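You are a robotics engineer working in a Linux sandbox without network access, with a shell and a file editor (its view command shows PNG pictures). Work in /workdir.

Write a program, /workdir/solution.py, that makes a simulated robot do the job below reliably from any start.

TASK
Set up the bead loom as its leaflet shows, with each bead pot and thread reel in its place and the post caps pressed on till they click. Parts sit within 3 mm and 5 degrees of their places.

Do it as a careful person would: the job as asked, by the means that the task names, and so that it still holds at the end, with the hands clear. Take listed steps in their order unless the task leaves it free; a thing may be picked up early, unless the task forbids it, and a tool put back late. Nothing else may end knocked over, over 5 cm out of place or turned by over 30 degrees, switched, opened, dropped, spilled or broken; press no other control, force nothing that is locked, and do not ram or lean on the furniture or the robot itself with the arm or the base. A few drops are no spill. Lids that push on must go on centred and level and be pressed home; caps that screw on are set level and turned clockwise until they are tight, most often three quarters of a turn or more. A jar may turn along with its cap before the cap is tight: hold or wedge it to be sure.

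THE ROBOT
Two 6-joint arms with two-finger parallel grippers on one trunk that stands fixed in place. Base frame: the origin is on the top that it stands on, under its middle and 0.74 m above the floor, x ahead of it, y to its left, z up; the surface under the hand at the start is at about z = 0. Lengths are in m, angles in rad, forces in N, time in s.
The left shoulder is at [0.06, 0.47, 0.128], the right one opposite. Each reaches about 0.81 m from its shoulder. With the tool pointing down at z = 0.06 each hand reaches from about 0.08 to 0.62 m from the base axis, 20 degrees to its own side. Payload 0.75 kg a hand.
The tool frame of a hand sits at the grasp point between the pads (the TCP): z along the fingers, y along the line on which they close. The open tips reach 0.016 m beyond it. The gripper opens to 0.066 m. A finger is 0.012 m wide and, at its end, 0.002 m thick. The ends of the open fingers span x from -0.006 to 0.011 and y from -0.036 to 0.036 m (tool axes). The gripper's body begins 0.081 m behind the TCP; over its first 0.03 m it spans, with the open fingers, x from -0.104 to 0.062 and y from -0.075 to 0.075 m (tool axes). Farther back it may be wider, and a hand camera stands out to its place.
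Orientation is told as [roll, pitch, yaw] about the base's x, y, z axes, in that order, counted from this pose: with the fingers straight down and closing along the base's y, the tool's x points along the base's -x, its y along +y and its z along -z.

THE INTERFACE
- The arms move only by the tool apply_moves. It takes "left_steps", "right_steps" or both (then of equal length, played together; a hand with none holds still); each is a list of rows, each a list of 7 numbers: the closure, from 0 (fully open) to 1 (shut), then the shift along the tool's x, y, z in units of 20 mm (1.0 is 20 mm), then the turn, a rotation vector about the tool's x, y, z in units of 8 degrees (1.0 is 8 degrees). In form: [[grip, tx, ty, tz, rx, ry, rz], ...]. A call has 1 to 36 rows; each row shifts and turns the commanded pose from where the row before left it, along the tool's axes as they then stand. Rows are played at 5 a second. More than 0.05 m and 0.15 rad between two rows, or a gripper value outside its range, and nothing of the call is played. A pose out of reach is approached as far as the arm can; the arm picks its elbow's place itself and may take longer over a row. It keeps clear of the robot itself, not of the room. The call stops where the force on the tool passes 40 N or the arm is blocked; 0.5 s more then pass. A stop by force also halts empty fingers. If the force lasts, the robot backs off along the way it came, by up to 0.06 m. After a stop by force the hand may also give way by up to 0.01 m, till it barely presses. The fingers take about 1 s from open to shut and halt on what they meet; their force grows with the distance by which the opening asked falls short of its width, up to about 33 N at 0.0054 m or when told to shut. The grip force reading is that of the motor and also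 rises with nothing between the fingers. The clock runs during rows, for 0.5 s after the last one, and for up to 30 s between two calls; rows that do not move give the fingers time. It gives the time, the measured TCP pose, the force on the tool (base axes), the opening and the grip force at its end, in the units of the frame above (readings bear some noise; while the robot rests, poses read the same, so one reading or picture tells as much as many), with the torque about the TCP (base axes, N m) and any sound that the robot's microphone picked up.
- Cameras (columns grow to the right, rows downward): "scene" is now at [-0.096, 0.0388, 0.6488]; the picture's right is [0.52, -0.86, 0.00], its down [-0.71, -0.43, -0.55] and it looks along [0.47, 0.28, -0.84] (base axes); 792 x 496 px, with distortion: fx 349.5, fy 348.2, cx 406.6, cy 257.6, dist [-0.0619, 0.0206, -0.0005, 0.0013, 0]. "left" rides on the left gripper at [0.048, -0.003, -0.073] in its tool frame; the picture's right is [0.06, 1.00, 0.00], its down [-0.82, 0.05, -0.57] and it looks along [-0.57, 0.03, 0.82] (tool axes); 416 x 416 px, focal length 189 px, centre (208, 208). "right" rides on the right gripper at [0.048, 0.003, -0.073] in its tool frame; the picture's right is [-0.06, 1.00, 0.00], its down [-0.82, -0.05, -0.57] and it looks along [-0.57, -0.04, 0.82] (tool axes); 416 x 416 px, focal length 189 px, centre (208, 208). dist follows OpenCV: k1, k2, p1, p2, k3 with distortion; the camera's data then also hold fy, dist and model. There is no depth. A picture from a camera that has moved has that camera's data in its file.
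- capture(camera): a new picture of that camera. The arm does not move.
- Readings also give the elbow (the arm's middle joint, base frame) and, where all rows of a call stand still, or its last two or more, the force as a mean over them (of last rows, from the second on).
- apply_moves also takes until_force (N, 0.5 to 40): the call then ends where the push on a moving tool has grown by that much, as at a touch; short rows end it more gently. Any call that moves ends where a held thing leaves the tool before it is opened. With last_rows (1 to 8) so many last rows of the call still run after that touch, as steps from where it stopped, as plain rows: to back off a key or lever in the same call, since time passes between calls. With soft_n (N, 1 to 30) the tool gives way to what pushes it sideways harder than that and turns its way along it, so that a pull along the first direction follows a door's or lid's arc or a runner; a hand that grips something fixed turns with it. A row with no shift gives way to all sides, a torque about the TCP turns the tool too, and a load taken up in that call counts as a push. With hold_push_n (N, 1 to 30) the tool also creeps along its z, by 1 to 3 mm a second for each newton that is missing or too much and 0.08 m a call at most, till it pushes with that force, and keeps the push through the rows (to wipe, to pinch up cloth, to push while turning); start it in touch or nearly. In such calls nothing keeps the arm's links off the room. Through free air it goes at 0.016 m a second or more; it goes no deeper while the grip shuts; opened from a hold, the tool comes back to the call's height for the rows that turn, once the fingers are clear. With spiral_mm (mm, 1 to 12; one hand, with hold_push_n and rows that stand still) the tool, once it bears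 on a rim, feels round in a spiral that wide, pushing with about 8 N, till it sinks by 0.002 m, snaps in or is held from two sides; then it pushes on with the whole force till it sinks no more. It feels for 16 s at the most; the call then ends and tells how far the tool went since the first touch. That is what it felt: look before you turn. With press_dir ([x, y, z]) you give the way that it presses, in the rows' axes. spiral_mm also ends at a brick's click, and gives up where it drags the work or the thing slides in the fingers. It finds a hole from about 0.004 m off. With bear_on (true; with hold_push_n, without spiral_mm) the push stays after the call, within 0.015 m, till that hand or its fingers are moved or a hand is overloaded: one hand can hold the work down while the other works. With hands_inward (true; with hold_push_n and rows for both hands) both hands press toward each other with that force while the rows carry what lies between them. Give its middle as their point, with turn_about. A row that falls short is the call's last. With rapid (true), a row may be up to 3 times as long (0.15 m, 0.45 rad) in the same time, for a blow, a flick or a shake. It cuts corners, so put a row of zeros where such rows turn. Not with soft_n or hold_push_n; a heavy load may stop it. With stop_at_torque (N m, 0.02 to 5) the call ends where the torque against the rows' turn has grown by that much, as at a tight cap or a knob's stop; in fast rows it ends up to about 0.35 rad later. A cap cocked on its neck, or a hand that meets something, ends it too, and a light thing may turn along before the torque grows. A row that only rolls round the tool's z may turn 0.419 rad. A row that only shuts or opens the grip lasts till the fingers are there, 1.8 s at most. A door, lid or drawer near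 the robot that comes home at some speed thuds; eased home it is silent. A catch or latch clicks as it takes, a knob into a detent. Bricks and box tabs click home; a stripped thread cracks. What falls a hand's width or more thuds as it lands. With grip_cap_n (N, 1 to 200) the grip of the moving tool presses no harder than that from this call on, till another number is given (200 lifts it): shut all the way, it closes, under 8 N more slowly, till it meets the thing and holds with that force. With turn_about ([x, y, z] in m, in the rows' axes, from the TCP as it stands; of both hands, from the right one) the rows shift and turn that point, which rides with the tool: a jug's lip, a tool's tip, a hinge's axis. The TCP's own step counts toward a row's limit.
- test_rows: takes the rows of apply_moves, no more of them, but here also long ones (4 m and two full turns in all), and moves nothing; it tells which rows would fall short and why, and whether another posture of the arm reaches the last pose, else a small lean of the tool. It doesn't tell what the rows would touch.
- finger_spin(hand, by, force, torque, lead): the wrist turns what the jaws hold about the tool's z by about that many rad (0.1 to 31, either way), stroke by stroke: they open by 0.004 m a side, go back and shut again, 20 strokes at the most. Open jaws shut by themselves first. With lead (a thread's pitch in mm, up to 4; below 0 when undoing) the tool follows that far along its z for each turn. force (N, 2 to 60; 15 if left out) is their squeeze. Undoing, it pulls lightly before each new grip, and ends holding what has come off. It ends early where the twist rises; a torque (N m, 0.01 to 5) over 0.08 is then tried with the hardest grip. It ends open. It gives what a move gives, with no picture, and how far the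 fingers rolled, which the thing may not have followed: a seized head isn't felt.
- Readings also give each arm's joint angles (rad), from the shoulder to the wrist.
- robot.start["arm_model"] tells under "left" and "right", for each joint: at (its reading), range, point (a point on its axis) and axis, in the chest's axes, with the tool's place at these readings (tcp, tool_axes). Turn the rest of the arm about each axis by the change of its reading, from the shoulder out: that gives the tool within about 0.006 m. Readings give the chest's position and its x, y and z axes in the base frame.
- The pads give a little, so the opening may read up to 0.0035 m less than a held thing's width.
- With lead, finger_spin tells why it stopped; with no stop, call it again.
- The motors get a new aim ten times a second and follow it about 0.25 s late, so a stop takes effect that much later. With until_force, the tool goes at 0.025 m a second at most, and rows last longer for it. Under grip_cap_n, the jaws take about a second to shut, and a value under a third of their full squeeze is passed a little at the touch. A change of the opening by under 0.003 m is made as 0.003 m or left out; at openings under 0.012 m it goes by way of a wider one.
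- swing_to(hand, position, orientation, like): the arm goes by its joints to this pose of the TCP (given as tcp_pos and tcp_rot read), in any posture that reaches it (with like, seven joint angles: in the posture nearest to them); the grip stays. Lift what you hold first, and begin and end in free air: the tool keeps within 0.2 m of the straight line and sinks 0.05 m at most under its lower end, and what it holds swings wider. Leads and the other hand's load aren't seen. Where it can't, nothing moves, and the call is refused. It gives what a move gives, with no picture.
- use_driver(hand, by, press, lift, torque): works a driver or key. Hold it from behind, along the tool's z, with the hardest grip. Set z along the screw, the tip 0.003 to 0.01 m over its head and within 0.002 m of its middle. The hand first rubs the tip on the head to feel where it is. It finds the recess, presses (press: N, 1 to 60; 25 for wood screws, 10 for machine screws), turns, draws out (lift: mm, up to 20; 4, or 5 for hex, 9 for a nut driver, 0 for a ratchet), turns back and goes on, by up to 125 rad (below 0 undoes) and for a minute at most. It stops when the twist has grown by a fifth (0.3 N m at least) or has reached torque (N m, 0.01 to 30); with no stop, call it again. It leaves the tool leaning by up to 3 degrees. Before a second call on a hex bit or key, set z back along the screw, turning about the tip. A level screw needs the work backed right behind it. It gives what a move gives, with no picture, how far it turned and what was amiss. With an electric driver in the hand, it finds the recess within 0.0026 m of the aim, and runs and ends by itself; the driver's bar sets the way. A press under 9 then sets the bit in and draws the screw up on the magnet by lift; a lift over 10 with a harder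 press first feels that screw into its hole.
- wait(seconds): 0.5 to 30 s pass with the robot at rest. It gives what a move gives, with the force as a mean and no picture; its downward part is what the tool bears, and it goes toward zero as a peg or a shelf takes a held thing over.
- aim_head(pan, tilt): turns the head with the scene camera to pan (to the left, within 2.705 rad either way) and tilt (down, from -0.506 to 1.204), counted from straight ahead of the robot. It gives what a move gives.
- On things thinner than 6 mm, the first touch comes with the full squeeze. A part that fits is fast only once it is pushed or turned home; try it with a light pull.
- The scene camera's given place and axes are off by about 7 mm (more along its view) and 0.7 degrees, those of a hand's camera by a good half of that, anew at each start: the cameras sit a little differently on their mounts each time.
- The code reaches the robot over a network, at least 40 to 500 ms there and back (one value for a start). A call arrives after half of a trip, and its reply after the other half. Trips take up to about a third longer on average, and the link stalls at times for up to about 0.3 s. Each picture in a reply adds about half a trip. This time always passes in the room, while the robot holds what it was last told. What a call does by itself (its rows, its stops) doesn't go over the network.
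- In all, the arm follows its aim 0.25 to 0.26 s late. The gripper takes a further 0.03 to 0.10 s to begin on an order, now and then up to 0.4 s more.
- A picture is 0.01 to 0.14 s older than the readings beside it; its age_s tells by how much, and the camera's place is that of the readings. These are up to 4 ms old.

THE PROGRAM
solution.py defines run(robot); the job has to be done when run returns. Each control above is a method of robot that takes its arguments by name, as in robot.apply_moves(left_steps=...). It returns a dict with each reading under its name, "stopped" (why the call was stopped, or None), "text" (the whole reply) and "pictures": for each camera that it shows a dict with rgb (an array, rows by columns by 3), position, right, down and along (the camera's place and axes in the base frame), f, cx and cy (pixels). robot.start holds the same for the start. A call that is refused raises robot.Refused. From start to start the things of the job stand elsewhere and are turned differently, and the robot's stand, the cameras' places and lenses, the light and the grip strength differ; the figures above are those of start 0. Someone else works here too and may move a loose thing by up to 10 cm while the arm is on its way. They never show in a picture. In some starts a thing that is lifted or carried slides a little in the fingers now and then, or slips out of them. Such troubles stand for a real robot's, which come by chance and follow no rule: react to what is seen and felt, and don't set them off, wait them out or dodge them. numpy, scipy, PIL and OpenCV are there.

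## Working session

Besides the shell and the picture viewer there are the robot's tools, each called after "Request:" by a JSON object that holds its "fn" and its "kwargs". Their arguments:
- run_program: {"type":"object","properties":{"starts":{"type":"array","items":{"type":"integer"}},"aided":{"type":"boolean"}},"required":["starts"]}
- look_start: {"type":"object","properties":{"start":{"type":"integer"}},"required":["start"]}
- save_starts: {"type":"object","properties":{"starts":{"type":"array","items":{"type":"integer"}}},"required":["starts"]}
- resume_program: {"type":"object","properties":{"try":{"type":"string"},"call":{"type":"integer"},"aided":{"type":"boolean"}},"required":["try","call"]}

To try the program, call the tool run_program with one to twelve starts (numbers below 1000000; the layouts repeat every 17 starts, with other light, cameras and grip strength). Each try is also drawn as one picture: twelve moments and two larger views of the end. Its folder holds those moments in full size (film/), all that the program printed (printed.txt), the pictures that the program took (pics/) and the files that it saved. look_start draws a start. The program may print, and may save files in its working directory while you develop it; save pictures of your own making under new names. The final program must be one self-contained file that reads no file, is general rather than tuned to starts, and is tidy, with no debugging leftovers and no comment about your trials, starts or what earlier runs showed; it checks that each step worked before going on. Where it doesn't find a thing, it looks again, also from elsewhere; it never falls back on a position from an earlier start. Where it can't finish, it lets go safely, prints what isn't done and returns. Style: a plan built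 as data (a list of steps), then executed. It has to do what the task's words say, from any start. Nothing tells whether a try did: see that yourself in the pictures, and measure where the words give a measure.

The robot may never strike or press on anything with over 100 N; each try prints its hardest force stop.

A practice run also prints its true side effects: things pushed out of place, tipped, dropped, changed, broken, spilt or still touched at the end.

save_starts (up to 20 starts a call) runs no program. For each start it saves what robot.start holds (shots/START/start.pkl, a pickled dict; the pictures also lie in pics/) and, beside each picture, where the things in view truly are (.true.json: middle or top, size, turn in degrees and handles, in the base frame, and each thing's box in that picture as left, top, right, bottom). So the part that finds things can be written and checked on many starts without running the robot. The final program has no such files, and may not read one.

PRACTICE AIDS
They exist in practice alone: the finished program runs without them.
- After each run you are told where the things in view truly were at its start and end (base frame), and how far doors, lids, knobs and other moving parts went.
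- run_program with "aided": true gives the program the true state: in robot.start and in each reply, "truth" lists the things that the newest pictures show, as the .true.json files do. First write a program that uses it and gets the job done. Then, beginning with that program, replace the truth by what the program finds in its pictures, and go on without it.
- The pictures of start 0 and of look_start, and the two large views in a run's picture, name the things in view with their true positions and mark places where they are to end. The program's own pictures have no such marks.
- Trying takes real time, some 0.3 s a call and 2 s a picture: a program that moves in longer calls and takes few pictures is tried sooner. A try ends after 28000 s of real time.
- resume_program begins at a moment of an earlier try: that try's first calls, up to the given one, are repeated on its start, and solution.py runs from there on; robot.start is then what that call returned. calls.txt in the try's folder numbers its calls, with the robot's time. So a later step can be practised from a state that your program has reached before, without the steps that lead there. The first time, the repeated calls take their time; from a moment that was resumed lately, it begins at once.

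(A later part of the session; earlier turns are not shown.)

```bash
cd /workdir && cat src/b_shapes.py src/f_room.py
```

```text
# ---------------------------------------------------------------- the kit

# Each paint's brightness, redness and yellowness against the table's (log units), and how far the last two vary.
PAINTS = {
    "table": (0.0, 0.0, 0.0, 0.04, 0.05), "pine": (0.35, -0.07, -0.01, 0.03, 0.04), "pin": (0.0, -0.09, -0.02, 0.05, 0.06),
    "cherry": (-0.54, 0.31, 0.10, 0.08, 0.08), "mahogany": (-0.42, 0.27, 0.17, 0.07, 0.08),
    "walnut": (-0.66, 0.04, -0.09, 0.07, 0.08), "barrel": (-0.2, 0.24, 0.12, 0.06, 0.07),
    "steel": (0.1, -0.14, -0.19, 0.06, 0.06), "spring": (-0.2, -0.1, -0.18, 0.08, 0.07),
    "lid": (0.38, -0.14, -0.2, 0.07, 0.07), "white": (0.33, -0.13, -0.18, 0.06, 0.07), "paper": (0.35, -0.14, -0.17, 0.06, 0.07),
    "red": (-0.3, 0.55, -0.24, 0.25, 0.11), "blue": (-0.3, -0.42, -0.7, 0.18, 0.25), "yellow": (-0.2, 0.05, 0.8, 0.08, 0.25),
    "black": (-1.1, -0.13, -0.22, 0.06, 0.07), "finger": (-1.15, -0.12, -0.18, 0.06, 0.07),
}
GLARE = {"red": [(0.2, 0.2, -0.18, 0.1, 0.08)], "blue": [(0.15, -0.26, -0.42, 0.08, 0.08)],
         "white": [(0.45, -0.05, -0.08, 0.04, 0.04)], "lid": [(0.45, -0.05, -0.08, 0.05, 0.05)]}
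BOTH = (-1, 1)
ALONG_Y = frame(turn([-np.pi / 2, 0, 0]))
BOARD_TOP = 9.5


@dataclass(eq=False)
class Kind:
    """A kind of thing. Its origin is its middle, its z is up when it stands as in the leaflet; sizes are in mm."""
    name: str
    size: tuple
    solids: list
    round: bool = False
    period: float = np.pi       # the turn about z after which it looks the same

    @property
    def shape(self):
        return self.name.split()[-1]

    @property
    def half(self):
        return np.array(self.size) * MM / 2

    def standing(self, x, y, yaw=0.0, rest=np.eye(3), level=0.0):
        """Its pose on a level surface, rolled by `rest` from upright."""
        return frame(turn([0, 0, yaw]) @ rest, (x, y, level + np.abs(rest[2]) @ self.half))


def post():
    slot = Prism(oblong(9.2, 21.5), 5.3, 32)
    return Kind("post", (25.6, 21.5, 64), [Prism(oblong(25.6, 21.5), -32, 32, "cherry", hollows=[slot])])


def comb():
    solids = [Prism(oblong(21.5, 96), -30, 22, "mahogany"), Prism(disc(6.4, 0, -27, 10), -40.5, 40.5, "spring", ALONG_Y)]
    for side in BOTH:
        end = oblong(9.4, 5.6, 0, side * 43.3)
        solids += [Prism(end, 22, 29.5, "mahogany"), Prism(end, 29.5, 30, "steel")]
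    return Kind("comb", (21.5, 96, 60), solids)


def roller():
    solids = [Prism(disc(20, sides=20), -33.2, 33.2, "barrel", ALONG_Y)]
    for side in BOTH:
        solids.append(Prism(disc(6.8, sides=12), *sorted((side * 33.2, side * 60.2)), "steel", ALONG_Y))
        solids.append(Prism(disc(23.6, sides=12), *sorted((side * 60.2, side * 75)), "walnut", ALONG_Y))
    return Kind("roller", (23, 150, 23), solids)


def pot(paint):
    solids = [Prism(disc(34.5), -14, 7, paint), Prism(disc(36), 7, 14, "lid"), Prism(disc(29), 14, 14.1, paint)]
    return Kind(paint + " pot", (36, 36, 28), solids, True)


def reel(paint):
    core = Prism(disc(18.4, sides=20), -19, 19, "lid", hollows=[Prism(disc(6.9, sides=12), -19, 19)])
    return Kind(paint + " reel", (29, 29, 38), [Prism(disc(29), -15, 15, paint), core], True)


def cap():
    return Kind("cap", (33.5, 29.5, 16), [Prism(oblong(33.5, 29.5), -7.9, 7.9, "walnut")])


def loom():
    """The loom's base: x runs along the board, and the rings are on its -y side."""
    top = BOARD_TOP
    solids = [Prism(oblong(333.7, 134), -top, top, "pine")]
    for a, b in itertools.product(BOTH, BOTH):
        solids.append(Prism(oblong(11, 11, a * 145, b * 46), top, top + 12.2, "cherry"))
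        solids.append(Prism(disc(7.3, a * 102, b * 30, 14), top, top + 11.7, "cherry"))
    solids += [Prism(disc(5.3, a * 35, 36, 12), top, top + 26.7, "pin") for a in BOTH]
    for x in (-56, 0, 56):
        solids.append(Prism(disc(44.7, x, -26), top, top + 6, "walnut", hollows=[Prism(disc(37.7, x, -26), top, top + 6)]))
    return Kind("loom", (334, 134, 2 * top), solids, period=2 * np.pi)


def leaflet():
    """A leaflet on its stand, leaning back along x."""
    wedge = Prism(oblong(174, 440), -126, 126, "paper", top_outline=oblong(2, 440, 86))
    return Kind("leaflet", (174, 440, 252), [wedge], period=2 * np.pi)


def fingers(opening):
    """The two fingers' front halves in the tool frame."""
    def section(side, x0, x1, y0, y1):
        return oblong(x1 - x0, y1 - y0, (x0 + x1) / 2, side * (y0 + y1 + opening / MM) / 2)
    return [Prism(section(side, -22.4, 19, 5.7, 27.3), -41, 15.7, "finger", top_outline=section(side, -2.05, 7.75, 0.1, 1.8))
            for side in BOTH]


KINDS = {kind.name: kind for kind in (post(), comb(), roller(), cap(), pot("red"), pot("white"), pot("blue"),
                                      reel("black"), reel("yellow"))}
LOOM, LEAFLET, PEG = loom(), leaflet(), Kind("peg", (11, 11, 12.2), [])


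# ---------------------------------------------------------------- what stands in the way

CARRY_HEIGHT = 0.125
TOUCH_COST = 30.0       # of a hold in which the hand would touch something


@functools.lru_cache(maxsize=None)
def hand_points(opening_mm):
    """Points on the gripper in the tool frame, and the extra room that each should be given."""
    points = []
    for side, finger in zip(BOTH, fingers(opening_mm * MM)):
        corners = finger.corners.reshape(2, 4, 3)
        rim = np.concatenate([corners, (corners + np.roll(corners, 1, 1)) / 2], 1)
        points += [rim[0] * share + rim[1] * (1 - share) for share in np.linspace(0, 1, 8)]
        points.append(np.array([(x, side * (opening_mm / 2 + y), -55) for x in (-25, 0, 29) for y in (6, 22, 40)]) * MM)
    count = sum(map(len, points))
    points.append(np.array([(x, y, -81) for x in np.linspace(-104, 62, 11) for y in np.linspace(-75, 75, 11)]) * MM)
    points.append(np.array([(x, y, z) for x, z in ((35, -70), (66, -64), (75, -85)) for y in (-22, 0, 22)]) * MM)
    points.append(np.array([(x, y, z) for x in (-104, -20, 62) for y in (-75, 0, 75) for z in (-115, -150)]) * MM)
    points = np.vstack(points)
    return points, np.where(np.arange(len(points)) < count, 0, 0.005)


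@dataclass
class Block:
    """An obstacle: a box, or an upright cylinder where it is round."""
    pose: np.ndarray
    half: tuple
    round: bool = False

    @staticmethod
    def around(body):
        if body.kind is LEAFLET:
            slope = np.arctan2(*LEAFLET.half[[0, 2]])
            return [Block(body.pose @ frame(about_y(slope)) @ upright(0.02, 0), (0.02, LEAFLET.half[1], length(LEAFLET.half[[0, 2]])))]
        if len(body.solids) > 3:
            return [Block(body.pose @ frame(None, solid.middle), np.ptp(solid.corners, axis=0) / 2, bool(solid.hollows))
                    for solid in body.solids]
        return [Block(body.pose, body.kind.half, body.kind.round)]


class Obstacles:
    def __init__(self, blocks):
        self.poses = np.array([block.pose for block in blocks])
        self.halves = np.array([block.half for block in blocks])
        self.round = np.array([block.round for block in blocks])

    def gaps(self, points, extra=0.0):
        """For each obstacle nearby, its distance from the nearest of the points; below zero where they are inside."""
        middle = points.mean(0)
        near = (np.linalg.norm(self.poses[:, :3, 3] - middle, axis=1) - np.linalg.norm(self.halves, axis=1)
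                < np.linalg.norm(points - middle, axis=1).max() + 0.05)
        local = (points - self.poses[near, None, :3, 3]) @ self.poses[near, :3, :3]
        beyond, circular = np.abs(local) - self.halves[near, None], self.round[near]
        beyond[circular, :, 0] = np.linalg.norm(local[circular, :, :2], axis=2) - self.halves[near][circular, :1]
        beyond[circular, :, 1] = -1
        distance = np.linalg.norm(np.maximum(beyond, 0), axis=2) + np.minimum(beyond.max(2), 0)
        return np.r_[(distance - extra).min(1), 0.05]

    def widest_opening(self, tool, width):
        """How far the fingers can open round a part and stay as clear of other things as of the part."""
        def room(opening):
            points, extra = hand_points(round(opening / MM))
            return min(self.gaps(carry(tool, points[extra == 0])).min(), (opening - width) / 2)
        return max(np.arange(WIDEST, width + 0.007, -0.003), key=room)

    def crowding(self, tool, opening, floor=0.0):
        """A cost that grows as the hand comes close to things, and steeply where it would touch them."""
        points, extra = hand_points(round(min(opening, WIDEST) / MM))
        points = carry(tool, points)
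        if (points[:, 2] - 1.5 * extra).min() < floor + 0.0015:
            return np.inf
        gaps = self.gaps(points, extra)
        return float(2 * (np.maximum(1 - gaps / 0.014, 0) ** 2).sum() + (TOUCH_COST - 3000 * (gaps[gaps < 0.001] - 0.001)).sum())


def fixed_blocks(arms):
    """The walls, the head's pole and the arms' stands."""
    back, side = WORK_AREA[1, 0], arms[0].wall
    blocks = [Block(upright(back + 0.1, 0, 0.3), (0.1, 1, 0.3)), Block(upright(0.3, side + 0.1, 0.3), (1, 0.1, 0.3)),
              Block(upright(0, 0, 0.01), (0.05, 0.05, 0.01), True), Block(frame(about_y(-0.2)), (0.027, 0.027, 0.5), True)]
    for arm in arms:
        x, y, _ = arm.chain.shoulder
        blocks += [Block(upright(x, y, 0.043), (0.117, 0.117, 0.043), True), Block(upright(x, y, 0.09), (0.075, 0.075, 0.09), True)]
    return blocks


def find_wall(finder):
    """The y at which the table's colour ends to the left, or None where the view doesn't show it."""
    view, lines = finder.view, np.arange(0.5, 0.8, 0.004)
    pixels = view.project(np.array([[(x, y, 0) for x in np.arange(0.18, 0.66, 0.01)] for y in lines]))
    warmth = cv2.remap(finder.tones[..., 1] + finder.tones[..., 2], np.float32(pixels), None, cv2.INTER_LINEAR)
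    shown = view.shows(pixels)
    both = shown[4:] & shown[:-4]
    drops = [np.median(row[marks]) if marks.sum() > 8 else 0 for row, marks in zip(warmth[:-4] - warmth[4:], both)]
    return np.average(lines[2:-2], weights=np.greater(drops, 0.6 * max(drops))) if max(drops) > 0.08 else None


def mask_robot(view, arms):
    """Hides the robot's own links in a view from the head."""
    eye = view.pose[:3, 3]
    links = [((0, 0, 0), (0, 0, 0), 0.052), ((0, 0, 0), (-0.09, 0, 0.45), 0.028)]
    for arm in arms:
        shoulder, elbow, wrist, tool = arm.chain.joints(arm.chain.angles(arm.reading))
        foot, palm = shoulder * [1, 1, 0], tool[:3, 3] - 0.1 * tool[:3, 2]
        links += [(foot, foot, 0.105), (foot, shoulder, 0.07), (shoulder, elbow, 0.045), (elbow, wrist, 0.05),
                  (wrist, palm, 0.05), (palm, palm, 0.11), (palm, tool[:3, 3], 0.05)]
    for start, end, radius in links:
        for middle in np.linspace(start, end, 12):
            if (middle - eye) @ view.pose[:3, 2] > radius + 0.05:
                rim = np.c_[disc(2 * radius, sides=16), np.zeros(16)]
                rim = np.vstack([rim, rim[:, [0, 2, 1]], rim[:, [2, 0, 1]]]) if middle[2] > 0 else rim
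                cv2.fillConvexPoly(view.hidden, cv2.convexHull(np.int32(view.project(middle + rim))), 1)


def unknown_blocks(finder, known, wall):
    """Columns for whatever a view shows on the table besides the known things."""
    view, (low, high) = finder.view, WORK_AREA
    explained = view.hidden.copy()
    for solid, body in ((solid, body) for body in known for solid in body.solids):
        cv2.fillConvexPoly(explained, cv2.convexHull(np.int32(view.project(carry(body.pose, solid.corners)))), 1)
    strange = (finder.paint_map("table") < 0.25) & (cv2.dilate(explained, np.ones((11, 11), np.uint8)) == 0)
    strange = cv2.dilate(cv2.morphologyEx(np.uint8(strange), cv2.MORPH_OPEN, np.ones((2, 2), np.uint8)), np.ones((3, 3), np.uint8))
    spots, levels = np.mgrid[0:high[0] - 0.05:0.005, low[1]:wall - 0.04:0.005].reshape(2, -1).T, np.arange(0, 0.11, 0.005)
    columns = view.project(np.c_[spots, np.zeros(len(spots))][:, None] + np.outer(levels, UP)).astype(np.float32)
    heights = np.concatenate([np.cumprod(cv2.remap(strange, rows, None, cv2.INTER_NEAREST), 1).sum(1) * 0.005
                              for rows in np.array_split(columns, 4)])
    tallest = {}
    for spot, height in zip(spots[heights > 0.012], heights[heights > 0.012]):
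        key = tuple(np.round(spot / 0.015))
        tallest[key] = max(tallest.get(key, 0), height)
    return [Block(upright(x * 0.015, y * 0.015, height / 2), (0.006, 0.006, height / 2)) for (x, y), height in tallest.items()]


# ---------------------------------------------------------------- choosing grips

GRIP_POINT = np.array([0.0025, 0, 0.009])       # where the fingers bear on what they hold, in the tool frame
FINGERTIP = np.array([0.0028, 0, 0.0157])
# For each shape: its width along each axis that the fingers may close along, and the spots where they may bear, the best first,
# as offsets from its middle across that axis and upward; all in mm.
GRIPS = {
    "pot": ({"y": 36}, [(0, 7)]),
    "reel": ({"y": 29}, [(0, 2)]),
    "comb": ({"x": 21.5}, [(0, 7), (-36, 7), (36, 7)]),
    "post": ({"y": 21.5, "x": 25.6}, [(0, 5), (-7, 5), (7, 5)]),
    "roller": ({"x": 20}, [(0, -0.8), (0, 3)]),
    "cap": ({"y": 29.5, "x": 33.5}, [(0, 2.5)]),
    "peg": ({"y": 11, "x": 11}, [(0, 3.5)]),
}
CLOSING = {"y": np.eye(3), "x": about_z(np.pi / 2)}
LEANS = np.radians([0, 12, -12, 24, -24, 36, -36, 48, -48])
ROLLS = (0.0, 0.22, -0.22, 0.44, -0.44, 0.66, -0.66)


@dataclass
class Grip:
    kind: Kind
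    axis: str
    lean: float         # about the closing axis
    spot: int = 0

    @staticmethod
    def all_for(kind):
        widths, spots = GRIPS[kind.shape]
        return [Grip(kind, *choice) for choice in itertools.product(widths, LEANS, range(len(spots)))]

    @property
    def width(self):
        return GRIPS[self.kind.shape][0][self.axis] * MM

    @property
    def place(self):
        across, height = GRIPS[self.kind.shape][1][self.spot]
        return np.array([across, 0, height]) * MM

    @property
    def depth(self):
        """How far the part reaches in between the fingers."""
        return self.kind.half[2] - self.place[2] + (FINGERTIP - GRIP_POINT)[2]

    @property
    def rolls(self):
        """The hand may take a part rolled towards one finger if the part is tall enough to swing into line."""
        return ROLLS if self.depth > 1.2 * self.width else ROLLS[:1]

    def span(self, roll=0.0):
        """The opening that the part takes up."""
        return self.width * np.cos(roll) + self.depth * np.sin(abs(roll))

    def tool(self, roll=0.0):
        """The tool's pose in the part's frame."""
        rotation, pivot = about_y(self.lean) @ TOOL_DOWN, self.kind.half[2] - self.depth / 2
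        straight = frame(rotation, self.place - pivot * UP - rotation @ GRIP_POINT)
        return frame(CLOSING[self.axis] @ turn([roll, 0, 0]), pivot * UP) @ straight


@dataclass
class Load(Grip):
    """The grip on a part that is in the hand, with the part's pose in the tool frame as it was last seen."""
    pose: np.ndarray = None
    askew: bool = False

    def tool(self, roll=0.0):
        return inverse(self.pose)

    def body(self, tool):
        return Body(self.kind, tool @ self.pose)


class Poke(Grip):
    """The shut fingers with their lowest point on the middle of the part's top."""
    width = 0.0

    def tool(self, roll=0.0):
        rotation = about_y(self.lean) @ TOOL_DOWN
        lowest = FINGERTIP - [0.0045 * np.sign(self.lean), 0, 0]
        return frame(rotation, self.kind.half[2] * UP - rotation @ lowest)


@dataclass
class Hold:
    """One way to have a part in the hand at some pose."""
    cost: float
    arm: Arm = None
    grip: Grip = None
    part: np.ndarray = None         # the part's pose, turned into the one of its like poses that the grip refers to
    roll: float = 0.0

    @property
    def tool(self):
        return self.part @ self.grip.tool(self.roll)


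def like_poses(kind, pose):
    """The poses in which the part fills the same space the same way up."""
    if kind.shape == "roller":
        level = upright(*pose[:3, 3], np.arctan2(-pose[0, 1], pose[1, 1]))
        return [level @ frame(about_z(yaw) @ about_y(roll)) for yaw in (0, np.pi) for roll in np.linspace(-0.6, 0.6, 9)]
    return turns_of(pose, np.pi / 10 if kind.round else kind.period)


def turns_of(pose, step):
    return [pose @ frame(about_z(yaw)) for yaw in np.arange(0, 2 * np.pi - 0.01, step)]


def lift_of(body):
    """The way up from where a part is to where it is carried."""
    return max(CARRY_HEIGHT - body.at[2] + body.rise, 0.04) * UP


def backed(tool, height=CARRY_HEIGHT + 0.016):
    """The tool's pose drawn back along the fingers till it is at the height."""
    return shifted(tool, tool[:3, 2] * max(height - tool[2, 3], 0) / tool[2, 2])


def best_hold(arm, grip, poses, obstacles, rolls=ROLLS[:1], failed=()):
    """The cheapest way for the arm to have the grip on a part at one of the poses; it shuns tool poses that have failed."""
    holds = []
    for roll in rolls:
        local = grip.tool(roll)
        for pose in poses:
            tool = pose @ local
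            margin = arm.margin(tool)
            if margin > 0 and tool[2, 2] < -0.4:
                margin = min(margin, arm.margin(shifted(tool, lift_of(Body(grip.kind, pose)))), arm.margin(backed(tool)))
                cost = (1.2 * max(1 - margin / 0.25, 0) ** 2 + np.abs(arm.chain.angles(tool)) @ [0, 0, 0, 0.6, 0, 0.08]
                        + 2 * np.arccos(min(-tool[2, 2], 1)) ** 2 + (2 + 10 * abs(roll)) * (roll != 0) + 1.5 * (grip.spot > 0)
                        + sum(2.0 for other in failed if length(difference(tool, other) * [15, 15, 15, 1, 1, 1]) < 0.4))
                if margin > 0:
                    holds.append(Hold(cost, arm, grip, pose, roll))
    best = Hold(np.inf)
    for hold in sorted(holds, key=lambda hold: hold.cost):
        if hold.cost < best.cost:
            floor = min(hold.part[2, 3] - Body(grip.kind, hold.part).rise, 0)
            hold.cost += obstacles.crowding(hold.tool, grip.span(hold.roll) + 0.012, floor)
            best = min(best, hold, key=lambda hold: hold.cost)
    return best
```

```bash
cd /workdir && cat src/c_vision.py src/d_finder.py; ls runs | tail -40; cat dev/t30.py
```

```text
# ---------------------------------------------------------------- pictures

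TO_TONES = np.array([[0.3, 0.5, 0.2], [1, -1, 0], [0, 1, -1]], np.float32)   # brightness, redness, yellowness
TONE_SPREAD = np.array([0.30, 0.07, 0.11])
DARK_FLOOR = 12.0
PAINT_NAMES = list(PAINTS)
PAINT_TONES = np.array([PAINTS[name][:3] for name in PAINT_NAMES])


class View:
    """A picture with its camera's pose (x right, y down, z along) and the steps in tone at each pixel."""

    def __init__(self, picture, pose=None):
        self.rgb = np.asarray(picture["rgb"])
        self.size = np.array(self.rgb.shape[1::-1])
        self.focal = np.array([picture["f"], picture.get("fy", picture["f"])])
        self.centre = np.array([picture["cx"], picture["cy"]]) - 0.5
        self.dist = np.asarray(picture["dist"], float) if picture.get("dist") is not None else None
        axes = Rotation.from_matrix(np.c_[picture["right"], picture["down"], picture["along"]]).as_matrix()
        self.told_pose = frame(axes, picture["position"])
        self.pose = self.told_pose if pose is None else pose
        self.hidden = np.zeros(self.rgb.shape[:2], np.uint8)
        self._steps = {}

    def steps(self, blur):
        """Gradients along x and y, scaled so that an edge gives its full step in log tone."""
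        if blur not in self._steps:
            image = self.rgb.astype(np.float32)
            sharp = cv2.GaussianBlur(image, (0, 0), blur)
            scale = 2.5 * np.hypot(blur, 0.9) / (cv2.GaussianBlur(image, (0, 0), 2.0 + blur) + DARK_FLOOR)
            self._steps[blur] = [cv2.transform(cv2.Scharr(sharp, cv2.CV_32F, *way, scale=1 / 32) * scale.astype(np.float32),
                                               TO_TONES) for way in ((1, 0), (0, 1))]
        return self._steps[blur]

    def light(self):
        """A factor that turns the steps back into steps in light; in log tone an edge lies too far to its dark side."""
        image = self.rgb.astype(np.float32) @ TO_TONES[0]
        return (cv2.GaussianBlur(image, (0, 0), 2.6) + DARK_FLOOR) * np.sqrt(cv2.GaussianBlur(image, (0, 0), 0.6) + 3)

    def pixels(self, local):
        """Pixels of points that are given in the camera's axes."""
        flat = local[..., :2] / np.maximum(local[..., 2:], 1e-3)
        if self.dist is not None:
            k1, k2, p1, p2, _ = self.dist
            x, y = flat[..., 0], flat[..., 1]
            r2 = np.minimum(x * x + y * y, 4.0)
            gain = 1 + k1 * r2 + k2 * r2 * r2
            flat = np.stack([x * gain + 2 * p1 * x * y + p2 * (r2 + 2 * x * x),
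                             y * gain + p1 * (r2 + 2 * y * y) + 2 * p2 * x * y], -1)
        return flat * self.focal + self.centre

    def project(self, points):
        return self.pixels(carry(inverse(self.pose), points))

    def rays(self, pixels):
        pixels = np.asarray(pixels, float).reshape(-1, 2)
        local = np.c_[(pixels - self.centre) / self.focal, np.ones(len(pixels))]
        if self.dist is not None:
            for _ in range(6):
                local[:, :2] += (pixels - self.pixels(local)) / self.focal
        return local @ self.pose[:3, :3].T / np.linalg.norm(local, axis=1)[:, None]

    def on_level(self, pixels, z):
        rays, eye = self.rays(pixels), self.pose[:3, 3]
        return eye + rays * ((z - eye[2]) / np.minimum(rays[:, 2], -1e-3))[:, None]

    def shows(self, pixels, border=3):
        inside = ((pixels > border) & (pixels < self.size - 1 - border)).all(-1)
        column, row = np.moveaxis(np.clip(np.rint(pixels), 0, self.size - 1).astype(int), -1, 0)
        return inside & (self.hidden[row, column] == 0)


@dataclass(eq=False)
class Body:
    kind: Kind
    pose: np.ndarray
    askew: bool = False     # it doesn't sit as it should, and its pose is only roughly known

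    @property
    def solids(self):
        return self.kind.solids

    @property
    def at(self):
        return self.pose[:3, 3]

    @property
    def rise(self):
        """How far it reaches above and below its middle."""
        return np.abs(self.pose[2, :3]) @ self.kind.half


def cast_rays(view, rays, bodies):
    """For each ray: how far it goes, and the normal, the paint and the number of the body that it meets."""
    eye = view.pose[:3, 3]
    down = rays[:, 2] < -1e-3
    reach = np.where(down, -eye[2] / np.where(down, rays[:, 2], -1), 9.0) + 0.004
    normal = np.tile(UP, (len(rays), 1))
    paint, owner = np.full(len(rays), PAINT_NAMES.index("table")), np.full(len(rays), -1)
    for number, body in enumerate(bodies):
        origin, local = carry(inverse(body.pose), eye), rays @ body.pose[:3, :3]
        for solid in body.solids:
            towards = solid.middle - origin
            near = np.flatnonzero(towards @ towards - (local @ towards) ** 2 < solid.radius ** 2)
            if len(near):
                distance, face = solid.cast(origin, local[near])
                first = distance < reach[near]
                near = near[first]
                reach[near], normal[near] = distance[first], face[first] @ body.pose[:3, :3].T
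                paint[near], owner[near] = PAINT_NAMES.index(solid.paint), number
    return reach, normal, paint, owner


class Outline:
    """Points on the edges of some bodies that a view should show, with the step in tone to expect at each."""

    def __init__(self, view, bodies, others=(), spacing=3.0):
        points, normals, owners = [], [], []
        for number, body in enumerate(bodies):
            to_camera = inverse(view.pose) @ body.pose
            eye = inverse(to_camera)[:3, 3]
            ends = np.vstack([solid.edges(eye) for solid in body.solids])
            local = carry(to_camera, ends)
            depth = np.maximum(local[:, :, 2].mean(1), 0.04)
            span = np.minimum(np.linalg.norm(np.diff(view.pixels(local), axis=1)[:, 0], axis=1),
                              2 * view.focal[0] * np.linalg.norm(ends[:, 1] - ends[:, 0], axis=1) / depth)
            count = np.diff(np.floor(np.r_[0, np.cumsum(span)] / spacing)).astype(int)
            edge = np.repeat(np.arange(len(ends)), count)
            share = (np.arange(len(edge)) - np.repeat(np.cumsum(count) - count, count) + 0.5) / count[edge]
            along = ends[edge, 1] - ends[edge, 0]
            spots = ends[edge, 0] + share[:, None] * along
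            local = carry(to_camera, spots)
            pixels = view.pixels(local)
            way = view.pixels(carry(to_camera, spots + 1e-3 * along)) - pixels
            keep = (local[:, 2] > 0.02) & view.shows(pixels)
            points.append(spots[keep])
            normals.append(way[keep, ::-1] * [1, -1] / np.linalg.norm(way[keep], axis=1)[:, None])
            owners.append(np.full(keep.sum(), number))
        self.view, self.bodies = view, bodies
        self.points, self.normals, self.owners = np.vstack(points), np.vstack(normals), np.concatenate(owners)
        self._keep_visible([*bodies, *others])

    def _keep_visible(self, scene):
        view, n = self.view, len(self.points)
        pixels = self.pixels(view.pose, [body.pose for body in self.bodies])
        world = self.in_frame(np.eye(4), [body.pose for body in self.bodies])
        distance = np.linalg.norm(world - view.pose[:3, 3], axis=1)
        offsets = np.array([-0.12, 0.12, -1.6, 1.6])[:, None, None]
        reach, normal, paint, owner = cast_rays(view, view.rays(pixels + offsets * self.normals), scene)
        reach, normal, paint, owner = reach.reshape(4, n), normal.reshape(4, n, 3), paint.reshape(4, n), owner.reshape(4, n)
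        slack = 0.0012 + 0.006 * distance
        here = (np.abs(reach[:2] - distance) < slack) & (owner[:2] == self.owners)
        covered = (reach[:2] < distance - slack).any(0)
        step = PAINT_TONES[paint[1]] - PAINT_TONES[paint[0]]
        contrast = np.linalg.norm(step / TONE_SPREAD, axis=1)
        self.plain = contrast < 0.8
        folded = ((normal[0] * normal[1]).sum(1) < 0.7) | ~here.all(0)
        clear = (paint[2:] == paint[:2]).all(0)
        self.strength = np.where(self.plain, 0.35, np.clip(contrast / 3, 0.35, 1)) * np.where(clear, 1, 0.4)
        self.detector = np.where(self.plain[:, None], [1 / 0.3, 0, 0],
                                 step / TONE_SPREAD ** 2 / np.maximum(contrast, 0.1)[:, None] ** 2)
        self.paints = paint[:2].T
        self.select(here.any(0) & ~covered & (~self.plain | (folded & clear)))

    def select(self, keep):
        for name in ("points", "normals", "owners", "plain", "strength", "detector", "paints"):
            setattr(self, name, getattr(self, name)[keep])

    def in_frame(self, outer, poses):
        local = np.empty_like(self.points)
        back = inverse(outer)
        for number, pose in enumerate(poses):
            mine = self.owners == number
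            local[mine] = carry(back @ pose, self.points[mine])
        return local

    def pixels(self, camera, poses):
        return self.view.pixels(self.in_frame(camera, poses))

    def response(self, pixels, blur):
        """How much the picture at pixels[i, j] looks like edge point i; about 1 for a full match."""
        grid = pixels.astype(np.float32)
        along_x, along_y = (cv2.remap(steps, grid, None, cv2.INTER_LINEAR) for steps in self.view.steps(blur))
        value = (np.einsum("ijk,ik->ij", along_x, (self.detector * self.normals[:, :1]).astype(np.float32))
                 + np.einsum("ijk,ik->ij", along_y, (self.detector * self.normals[:, 1:]).astype(np.float32)))
        return np.where(self.plain[:, None], np.abs(value), value)

    def match(self, pixels, reach):
        """Each point's offset along its normal to the likeliest edge nearby, and how good that edge is."""
        offsets = np.arange(-np.ceil(2 * reach) - 2, np.ceil(2 * reach) + 2.5) / 2
        grid = np.float32(pixels[:, None] + offsets[:, None] * self.normals[:, None])
        profile, points = self.response(grid, 0.6), np.arange(len(pixels))
        middle = profile[:, 2:-2]
        peak = (middle >= profile[:, 1:-3]) & (middle > profile[:, 3:-1]) & (middle > 0.15)
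        best = np.where(peak, np.minimum(middle, 1.0) * np.exp(-0.5 * (offsets[2:-2] / (0.8 * reach)) ** 2), 0).argmax(1)
        quality = np.where(peak, np.clip(middle / 0.5, 0, 1), 0)[points, best]
        profile *= cv2.remap(self.view.light, grid, None, cv2.INTER_LINEAR)
        before, top, after = (profile[points, best + step] for step in (0, 2, 4))
        offset = offsets[best + 2] + np.clip(0.5 * (before - after) / np.minimum(before - 2 * top + after, -1e-6), -0.9, 0.9)
        return np.where(quality > 0, offset, 0), quality


@dataclass
class Fit:
    values: np.ndarray      # the fitted unknowns
    spread: np.ndarray      # their covariance
    support: np.ndarray     # for each body, the share of its outline that the picture bears out
    seen: np.ndarray        # for each body, how much outline is in view


def place_all(view, bodies, model, values):
    view.pose, poses = model(values)
    for body, pose in zip(bodies, poses):
        body.pose = pose


def search(view, bodies, others, model, trials, blur, spacing=4.0):
    """Scores rows of trial values, all near the first one, by how well the bodies' outlines meet edges."""
    place_all(view, bodies, model, trials[0])
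    outline = Outline(view, bodies, others, spacing)
    if len(outline.points) < 6:
        return np.zeros(len(trials))
    start = outline.in_frame(*model(trials[0]))
    slopes = np.stack([(outline.in_frame(*model(trials[0] + step)) - start) / 1e-4
                       for step in np.eye(trials.shape[1]) * 1e-4], 1).astype(np.float32)
    scores = []
    for moves in np.array_split(trials - trials[0], 1 + len(trials) * len(start) // 100000):
        local = start[:, None].astype(np.float32) + moves.astype(np.float32) @ slopes
        scores.append(outline.strength @ np.clip(outline.response(view.pixels(local), blur), -0.2, 0.7))
    return np.concatenate(scores) / (0.7 * outline.strength.sum())


def refine(view, bodies, others, model, values, prior, reaches=(5, 3, 2, 1.5), mean=None, trust=1.0):
    """Fits the unknowns of `model` (values -> camera pose, body poses) to the edges; `prior` is their covariance."""
    values, spacing = np.array(values, float), 2.5
    mean = np.zeros(len(values)) if mean is None else mean
    firmness = np.linalg.inv(np.diag(np.square(prior)) if np.ndim(prior) == 1 else prior)
    system = firmness
    for reach in reaches:
        place_all(view, bodies, model, values)
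        outline = Outline(view, bodies, others, spacing)
        if len(outline.points) < 4:
            return Fit(values, np.linalg.inv(firmness), np.zeros(len(bodies)), np.zeros(len(bodies)))
        pixels = outline.pixels(*model(values))
        offset, quality = outline.match(pixels, reach)
        slope = np.stack([((outline.pixels(*model(values + step)) - pixels) * outline.normals).sum(1) / 1e-5
                          for step in np.eye(len(values)) * 1e-5], 1)
        change = np.zeros(len(values))
        for scale in (reach, reach / 2, reach / 3, reach / 3):
            weight = trust * outline.strength * quality / (1 + ((offset - slope @ change) / scale) ** 2) ** 2
            system = firmness + slope.T * weight @ slope
            change = np.linalg.solve(system, slope.T * weight @ offset - firmness @ (values - mean))
        values += change
    place_all(view, bodies, model, values)
    borne = outline.strength * quality * (np.abs(offset - slope @ change) < 1.0)
    seen = np.bincount(outline.owners, outline.strength, len(bodies))
    return Fit(values, np.linalg.inv(system), np.bincount(outline.owners, borne, len(bodies)) / np.maximum(seen, 1e-6),
               seen * spacing)


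def locate(view, bodies, others, model, prior, trust=1.0):
    """Like refine, but first searches, from coarse to fine, as far as the prior lets the outline stray."""
    prior = np.diag(np.square(prior)) if np.ndim(prior) == 1 else prior
    root, values = np.linalg.cholesky(prior), np.zeros(len(prior))
    place_all(view, bodies, model, values)
    outline = Outline(view, bodies, others, 6.0)
    if len(outline.points) < len(prior):
        return refine(view, bodies, others, model, values, prior, trust=trust)
    pixels = outline.pixels(*model(values))
    slope = np.stack([(outline.pixels(*model(1e-3 * way)) - pixels).ravel() / 1e-3 for way in root.T], 1)
    _, sizes, ways = np.linalg.svd(slope / np.sqrt(len(pixels)), full_matrices=False)
    reach, per_pixel = 2.7 * sizes, ways @ root.T / np.maximum(sizes, 1e-6)[:, None]
    while reach.max() > 3.5:
        step = 2.0
        while np.prod(2 * np.round(reach / step) + 1) > 5000:
            step *= 1.1
        moves = lattice(0 * reach, **{f"v{k}": (half, step) for k, half in enumerate(reach)})
        trials = values + moves @ per_pixel
        scores = search(view, bodies, others, model, trials, round(step / 2), max(4.0, step))
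        values = trials[(scores - 0.004 * (np.linalg.solve(root, trials.T) ** 2).sum(0)).argmax()]
        reach = np.minimum(reach, 1.2 * step)
    return refine(view, bodies, others, model, values, prior, (4, 3, 2, 1.5), trust=trust)


def lattice(start, **axes):
    """Trial values: `start`, then a grid about it; axes are given as v<index>=(half width, step)."""
    start = np.asarray(start, float)
    ticks = [np.arange(-round(half / step), round(half / step) + 1) * step for half, step in axes.values()]
    grid = np.zeros((int(np.prod([len(t) for t in ticks])), len(start)))
    grid[:, [int(name[1:]) for name in axes]] = np.stack(np.meshgrid(*ticks), -1).reshape(len(grid), -1)
    return np.vstack([start, start + grid])


# ---------------------------------------------------------------- finding things

WORK_AREA = np.array([[-0.08, -0.45], [0.68, 0.68]])


@dataclass(eq=False)
class Sighting(Body):
    colour: float = 0.0
    support: float = 0.0

    @property
    def merit(self):
        return self.support * np.sqrt(self.colour)


def spun(pose, angle):
    return nudged(pose, np.r_[0, 0, 0, 0, 0, angle])


class Finder:
    """Finds things that lie on a level surface in one view: colours propose places, edges confirm them."""

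    def __init__(self, view, known=()):
        self.view, self.known = view, list(known)
        self.tones = np.log(cv2.GaussianBlur(view.rgb.astype(np.float32), (0, 0), 0.7) + DARK_FLOOR) @ TO_TONES.T
        self.tones -= self._table_tones()
        self._maps = {}

    def _table_tones(self):
        """The table's own tone at each pixel, which follows shadows and patches of sun."""
        view, small = self.view, self.tones[2::4, 2::4]
        rows, columns = np.mgrid[2:view.size[1]:4, 2:view.size[0]:4]
        pixels = np.stack([columns, rows], -1).reshape(-1, 2)
        spots = view.on_level(pixels, 0)[:, :2]
        bare = view.shows(pixels, 0) & ((spots > WORK_AREA[0]) & (spots < WORK_AREA[1])).all(1)
        bare &= cast_rays(view, view.rays(pixels), self.known)[3] < 0
        bare = bare.reshape(rows.shape) & (small[..., 1] + small[..., 2] > 0.05)
        local = np.median(small[bare] if bare.sum() > 50 else small.reshape(-1, 3), 0) + np.zeros_like(small)
        for spread, blur in (((0.5, 0.06, 0.08), 10), ((0.3, 0.04, 0.05), 5), ((0.2, 0.03, 0.04), 3)):
            weight = (bare * np.exp(-0.5 * (((small - local) / spread) ** 2).sum(2)))[..., None].astype(np.float32)
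            total = cv2.GaussianBlur(weight, (0, 0), blur)[..., None] + 0.01
            local = (cv2.GaussianBlur(small * weight, (0, 0), blur) + 0.01 * local) / total
        return cv2.resize(local, tuple(view.size.tolist()))

    def paint_map(self, paint):
        """How much each pixel looks like a paint, from 0 to 1; what is out of sight counts as 0.3."""
        if paint not in self._maps:
            like = 0
            for *tone, red, yellow in (PAINTS[paint], *GLARE.get(paint, ())):
                off = (self.tones - np.float32(tone)) / np.float32([0.33, red, yellow])
                off[..., 0] = np.maximum(-off[..., 0], 2 * off[..., 0]) if paint == "table" else np.maximum(-0.65 * off[..., 0], off[..., 0])
                like = np.maximum(like, np.exp(-0.5 * np.maximum((off * off).sum(2) - 1.5, 0)))
            if paint not in ("table", "pine"):
                like *= like / (like + self.paint_map("table") + 1e-6)
            like[self.view.hidden > 0] = 0.3
            self._maps[paint] = like
        return self._maps[paint]

    def likeness(self, paint, pixels):
        """The paint's map at a table of pixels."""
        return np.vstack([cv2.remap(self.paint_map(paint), rows, None, cv2.INTER_NEAREST, borderValue=0.3)
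                          for rows in np.array_split(pixels.astype(np.float32), 1 + len(pixels) // 30000)])

    def colour_match(self, body, places):
        """How well the colours on and around the body would suit it with its middle at each of the places nearby."""
        view, eye, half = self.view, self.view.pose[:3, 3], body.kind.half
        step = max(half.min() / 2.6, length(half) / 16)
        ticks = np.arange(-length(half) - 2 * step, length(half) + 2.5 * step, step)
        sheet = body.at + np.stack(np.meshgrid(ticks, ticks), -1).reshape(-1, 2) @ np.linalg.svd((body.at - eye)[None])[2][1:]
        _, _, paints, owner = cast_rays(view, unit(sheet - eye), [body])
        hit = (owner == 0).reshape(len(ticks), -1).astype(np.uint8)
        around = (cv2.dilate(hit, np.ones((5, 5))) > cv2.dilate(hit, cv2.getStructuringElement(cv2.MORPH_CROSS, (3, 3)))).ravel()
        offsets, middles = np.float32(view.project(sheet) - view.project(body.at)), np.float32(view.project(places))
        scale = np.float32((body.at - eye) @ view.pose[:3, 2] / ((places - eye) @ view.pose[:3, 2]))

        def mean(paint, marks):
            marks = offsets[marks][::1 + marks.sum() // 40]
            return self.likeness(PAINT_NAMES[paint], middles[:, None] + scale[:, None, None] * marks).mean(1)
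        shown, counts = np.unique(paints[owner == 0], return_counts=True)
        if not len(shown) or not around.any():
            return np.zeros(len(places))
        inside = counts ** 0.7 @ [mean(paint, (paints == paint) & (owner == 0)) for paint in shown] / (counts ** 0.7).sum()
        return inside * (1 - 0.7 * mean(shown[counts.argmax()], around))

    def confirm(self, kind, pose, shift, swing, others=()):
        """The best fit of the kind's outline within about `shift` and `swing` of the pose."""
        view, body = self.view, Sighting(kind, pose)
        camera, others = view.pose, [*self.known, *others]
        pixel, radius = length(pose[:3, 3] - camera[:3, 3]) / view.focal[0], length(kind.half)

        def model(values):
            return camera, [nudged(pose, np.r_[values[:2], 0, 0, 0, values[2]])]
        values, step = np.zeros(3), max(1.5 * pixel, shift / 6)
        for reach, angle in ((shift, swing), (step, step / radius))[:1 + (step > 2.5 * pixel)]:
            step = max(1.5 * pixel, reach / 6)
            trials = lattice(values, v0=(reach, step), v1=(reach, step), v2=(min(angle, swing), step / radius))
            values = trials[search(view, [body], others, model, trials, round(max(step / pixel / 1.5, 1))).argmax()]
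        fit = refine(view, [body], others, model, values, [0.02, 0.02, 0.3 if swing else 1e-4], (3, 2, 1.5), values)
        if fit.seen[0] > 15:
            body.support, body.colour = fit.support[0], self.colour_match(body, body.at[None])[0]
        return body

    def settle(self, sighting):
        """Fits a sighting again with its height free too, which takes up the error in the camera's height."""
        camera, pose = self.view.pose, sighting.pose
        fit = locate(self.view, [sighting], self.known, lambda values: (camera, [nudged(pose, np.r_[values[:3], 0, 0, values[3]])]),
                     [0.003, 0.003, 0.004, 1e-4 if sighting.kind.round and lean_of(pose) < 0.1 else 0.06], 0.3)
        sighting.support = fit.support[0] * (fit.seen[0] > 25)
        return sighting

    def _places(self, kind, rest, level, step, near, within):
        """Places on a grid, in view, where the picture has one of the kind's main colours."""
        view, height = self.view, kind.standing(0, 0, 0, rest)[2, 3]
        spots = np.mgrid[WORK_AREA[0, 0]:WORK_AREA[1, 0]:step, WORK_AREA[0, 1]:WORK_AREA[1, 1]:step].reshape(2, -1).T
        places = np.c_[spots, np.full(len(spots), level + height)]
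        keep = view.shows(view.project(places)) & ((places - view.pose[:3, 3]) @ view.pose[:3, 2] > 0.03)
        places = places[keep if near is None else keep & (np.linalg.norm(spots - near[:2], axis=1) < within)]
        if not len(places):
            return places
        pixels = view.project(places[:, None] + np.vstack([np.eye(3), -np.eye(3)]) * [2 * step, 2 * step, 0.7 * height])
        return places[np.max([self.likeness(solid.paint, pixels).max(1) for solid in kind.solids[:2]], 0) > 0.35]

    def find(self, kind, most, rest=np.eye(3), near=None, within=0.0, level=0.0, yaws=None):
        """Sightings of the kind from up to `most` proposals, the best first."""
        half, stands = np.abs(rest[:2]) @ kind.half, abs(rest[2, 2]) > 0.9
        period = 0 if kind.round and stands else kind.period if stands else 2 * np.pi
        swing = 0.7 * half.min() / length(half) if period else 0
        turns = np.arange(0, period, np.pi / 2 if half.max() < 1.3 * half.min() else np.pi) if period and not yaws else [0]
        yaws = yaws or (np.linspace(0, period, int(np.ceil(period / swing)), endpoint=False) if period else [0.0])
        places = self._places(kind, rest, level, min(0.4 * half.min(), 0.012), near, within)
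        rays = unit(places - self.view.pose[:3, 3])
        tiles = np.floor(rays[:, :2] / 0.2) @ [100, 1]
        scores = np.zeros((len(places), len(yaws)))
        for tile, (number, yaw) in itertools.product(np.unique(tiles), enumerate(yaws)):
            mine = places[tiles == tile]
            scores[tiles == tile, number] = self.colour_match(Body(kind, kind.standing(*mine[:, :2].mean(0), yaw, rest, level)), mine)
        found = []
        while len(found) < most and len(places) and scores.max() > 0.28:
            best, number = np.unravel_index(scores.argmax(), scores.shape)
            pose = kind.standing(*places[best, :2], yaws[number], rest, level)
            found.append(max((self.confirm(kind, spun(pose, angle), 0.8 * half.min(), 0.7 * swing) for angle in turns),
                             key=lambda sighting: sighting.merit))
            scores[np.linalg.norm(places - places[best], axis=1) < 1.2 * half.min()] = 0
            if found[-1].merit > 0.6:
                scores[(np.abs(carry(inverse(found[-1].pose), places)) < kind.half + half.min()).all(1)] = 0
                scores[cast_rays(self.view, rays, found[-1:])[3] == 0] = 0
        return sorted(found, key=lambda sighting: -sighting.merit)

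    def find_leaflets(self):
        """Sightings of leaflets, the best first; they may reach far out of the picture."""
        found = [self.confirm(LEAFLET, rough.pose @ upright(0, along), 0.06, 0.05)
                 for rough in self.find(LEAFLET, 5, yaws=[-0.15, 0, 0.15]) for along in np.linspace(-0.2, 0.2, 5)]
        return sorted((leaflet for leaflet in found if leaflet.support > 0.24), key=lambda leaflet: -leaflet.support)

    def find_loom(self):
        """The loom's base, wherever it lies: its look from above proposes poses."""
        cell, (low, high) = 0.0025, WORK_AREA
        grid = np.moveaxis(np.mgrid[low[0] - 0.1:high[0]:cell, low[1]:high[1] + 0.1:cell], 0, -1)
        pixels = self.view.project(np.dstack([grid, np.full(grid.shape[:2], 2 * LOOM.half[2])])).astype(np.float32)
        grey = np.log(self.view.rgb.astype(np.float32) + DARK_FLOOR) @ TO_TONES[0]

        def detail(image):
            return np.clip(cv2.GaussianBlur(image, (0, 0), 1) - cv2.GaussianBlur(image, (0, 0), 4), -0.2, 0.2)
        above = detail(cv2.remap(grey, pixels, None, cv2.INTER_LINEAR, borderMode=cv2.BORDER_REPLICATE))
        proposals = []
        for yaw in np.radians(np.arange(0, 360, 3)):
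            look = np.zeros((161, 161), np.float32)
            for prism in (prism for solid in LOOM.solids for prism in (solid, *solid.hollows)):
                corners = np.int32(16 * (80 + carry(upright(0, 0, 0, yaw), prism.corners)[:, 1::-1] / cell))
                cv2.fillConvexPoly(look, cv2.convexHull(corners), PAINTS[prism.paint or "pine"][0], shift=4)
            _, score, _, (column, row) = cv2.minMaxLoc(cv2.matchTemplate(above, detail(look), cv2.TM_CCORR))
            proposals.append((score, LOOM.standing(*grid[row + 80, column + 80], yaw)))
        proposals.sort(key=lambda proposal: -proposal[0])
        return max((self.confirm(LOOM, spun(pose, angle), 0.008, 0.04) for _, pose in proposals[:3] for angle in (0, np.pi)),
                   key=lambda sighting: sighting.support)
010_start15
010_start9
011_start12
011_start15
011_start9
012_start12
012_start13
012_start15
012_start2
012_start9
013_start18
013_start19
013_start20
013_start21
013_start22
013_start23
013_start24
013_start25
014_start3
015_start10
015_start12
015_start13
015_start15
015_start17
015_start3
015_start4
015_start9
016_start10
016_start12
016_start13
016_start15
016_start3
016_start4
016_start9
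017_start10
017_start12
017_start13
017_start15
017_start3
017_start9
import glob,re,sys,collections
R=collections.defaultdict(list); rows=[]
for f in sorted(glob.glob('/workdir/runs/%s*/log.txt'%sys.argv[1])):
    for l in open(f):
        if 'TRIAL' in l:
            s=l.split('TRIAL')[1].split()[0]; last=l.split('->')[-1]
            m=re.search(r'T \[(\S+) (\S+) (\S+)\] h(\d+)',last)
            if not m: continue
            ok=float(m[3])<=4.5 and int(m[4])<=19
            R[s].append(ok); rows.append((s,f.split('start')[1].split('/')[0],ok,l.split('TRIAL')[1].strip().replace('.0 ',' ').replace('.0]',']')))
for s in sorted(R): print(s,sum(R[s]),len(R[s]))
for s,st,ok,l in sorted(rows,key=lambda r:r[0]):
    if len(sys.argv)>2 and s in sys.argv[2] and (len(sys.argv)<4 or not ok): print(st,'OK' if ok else '--',l)
```

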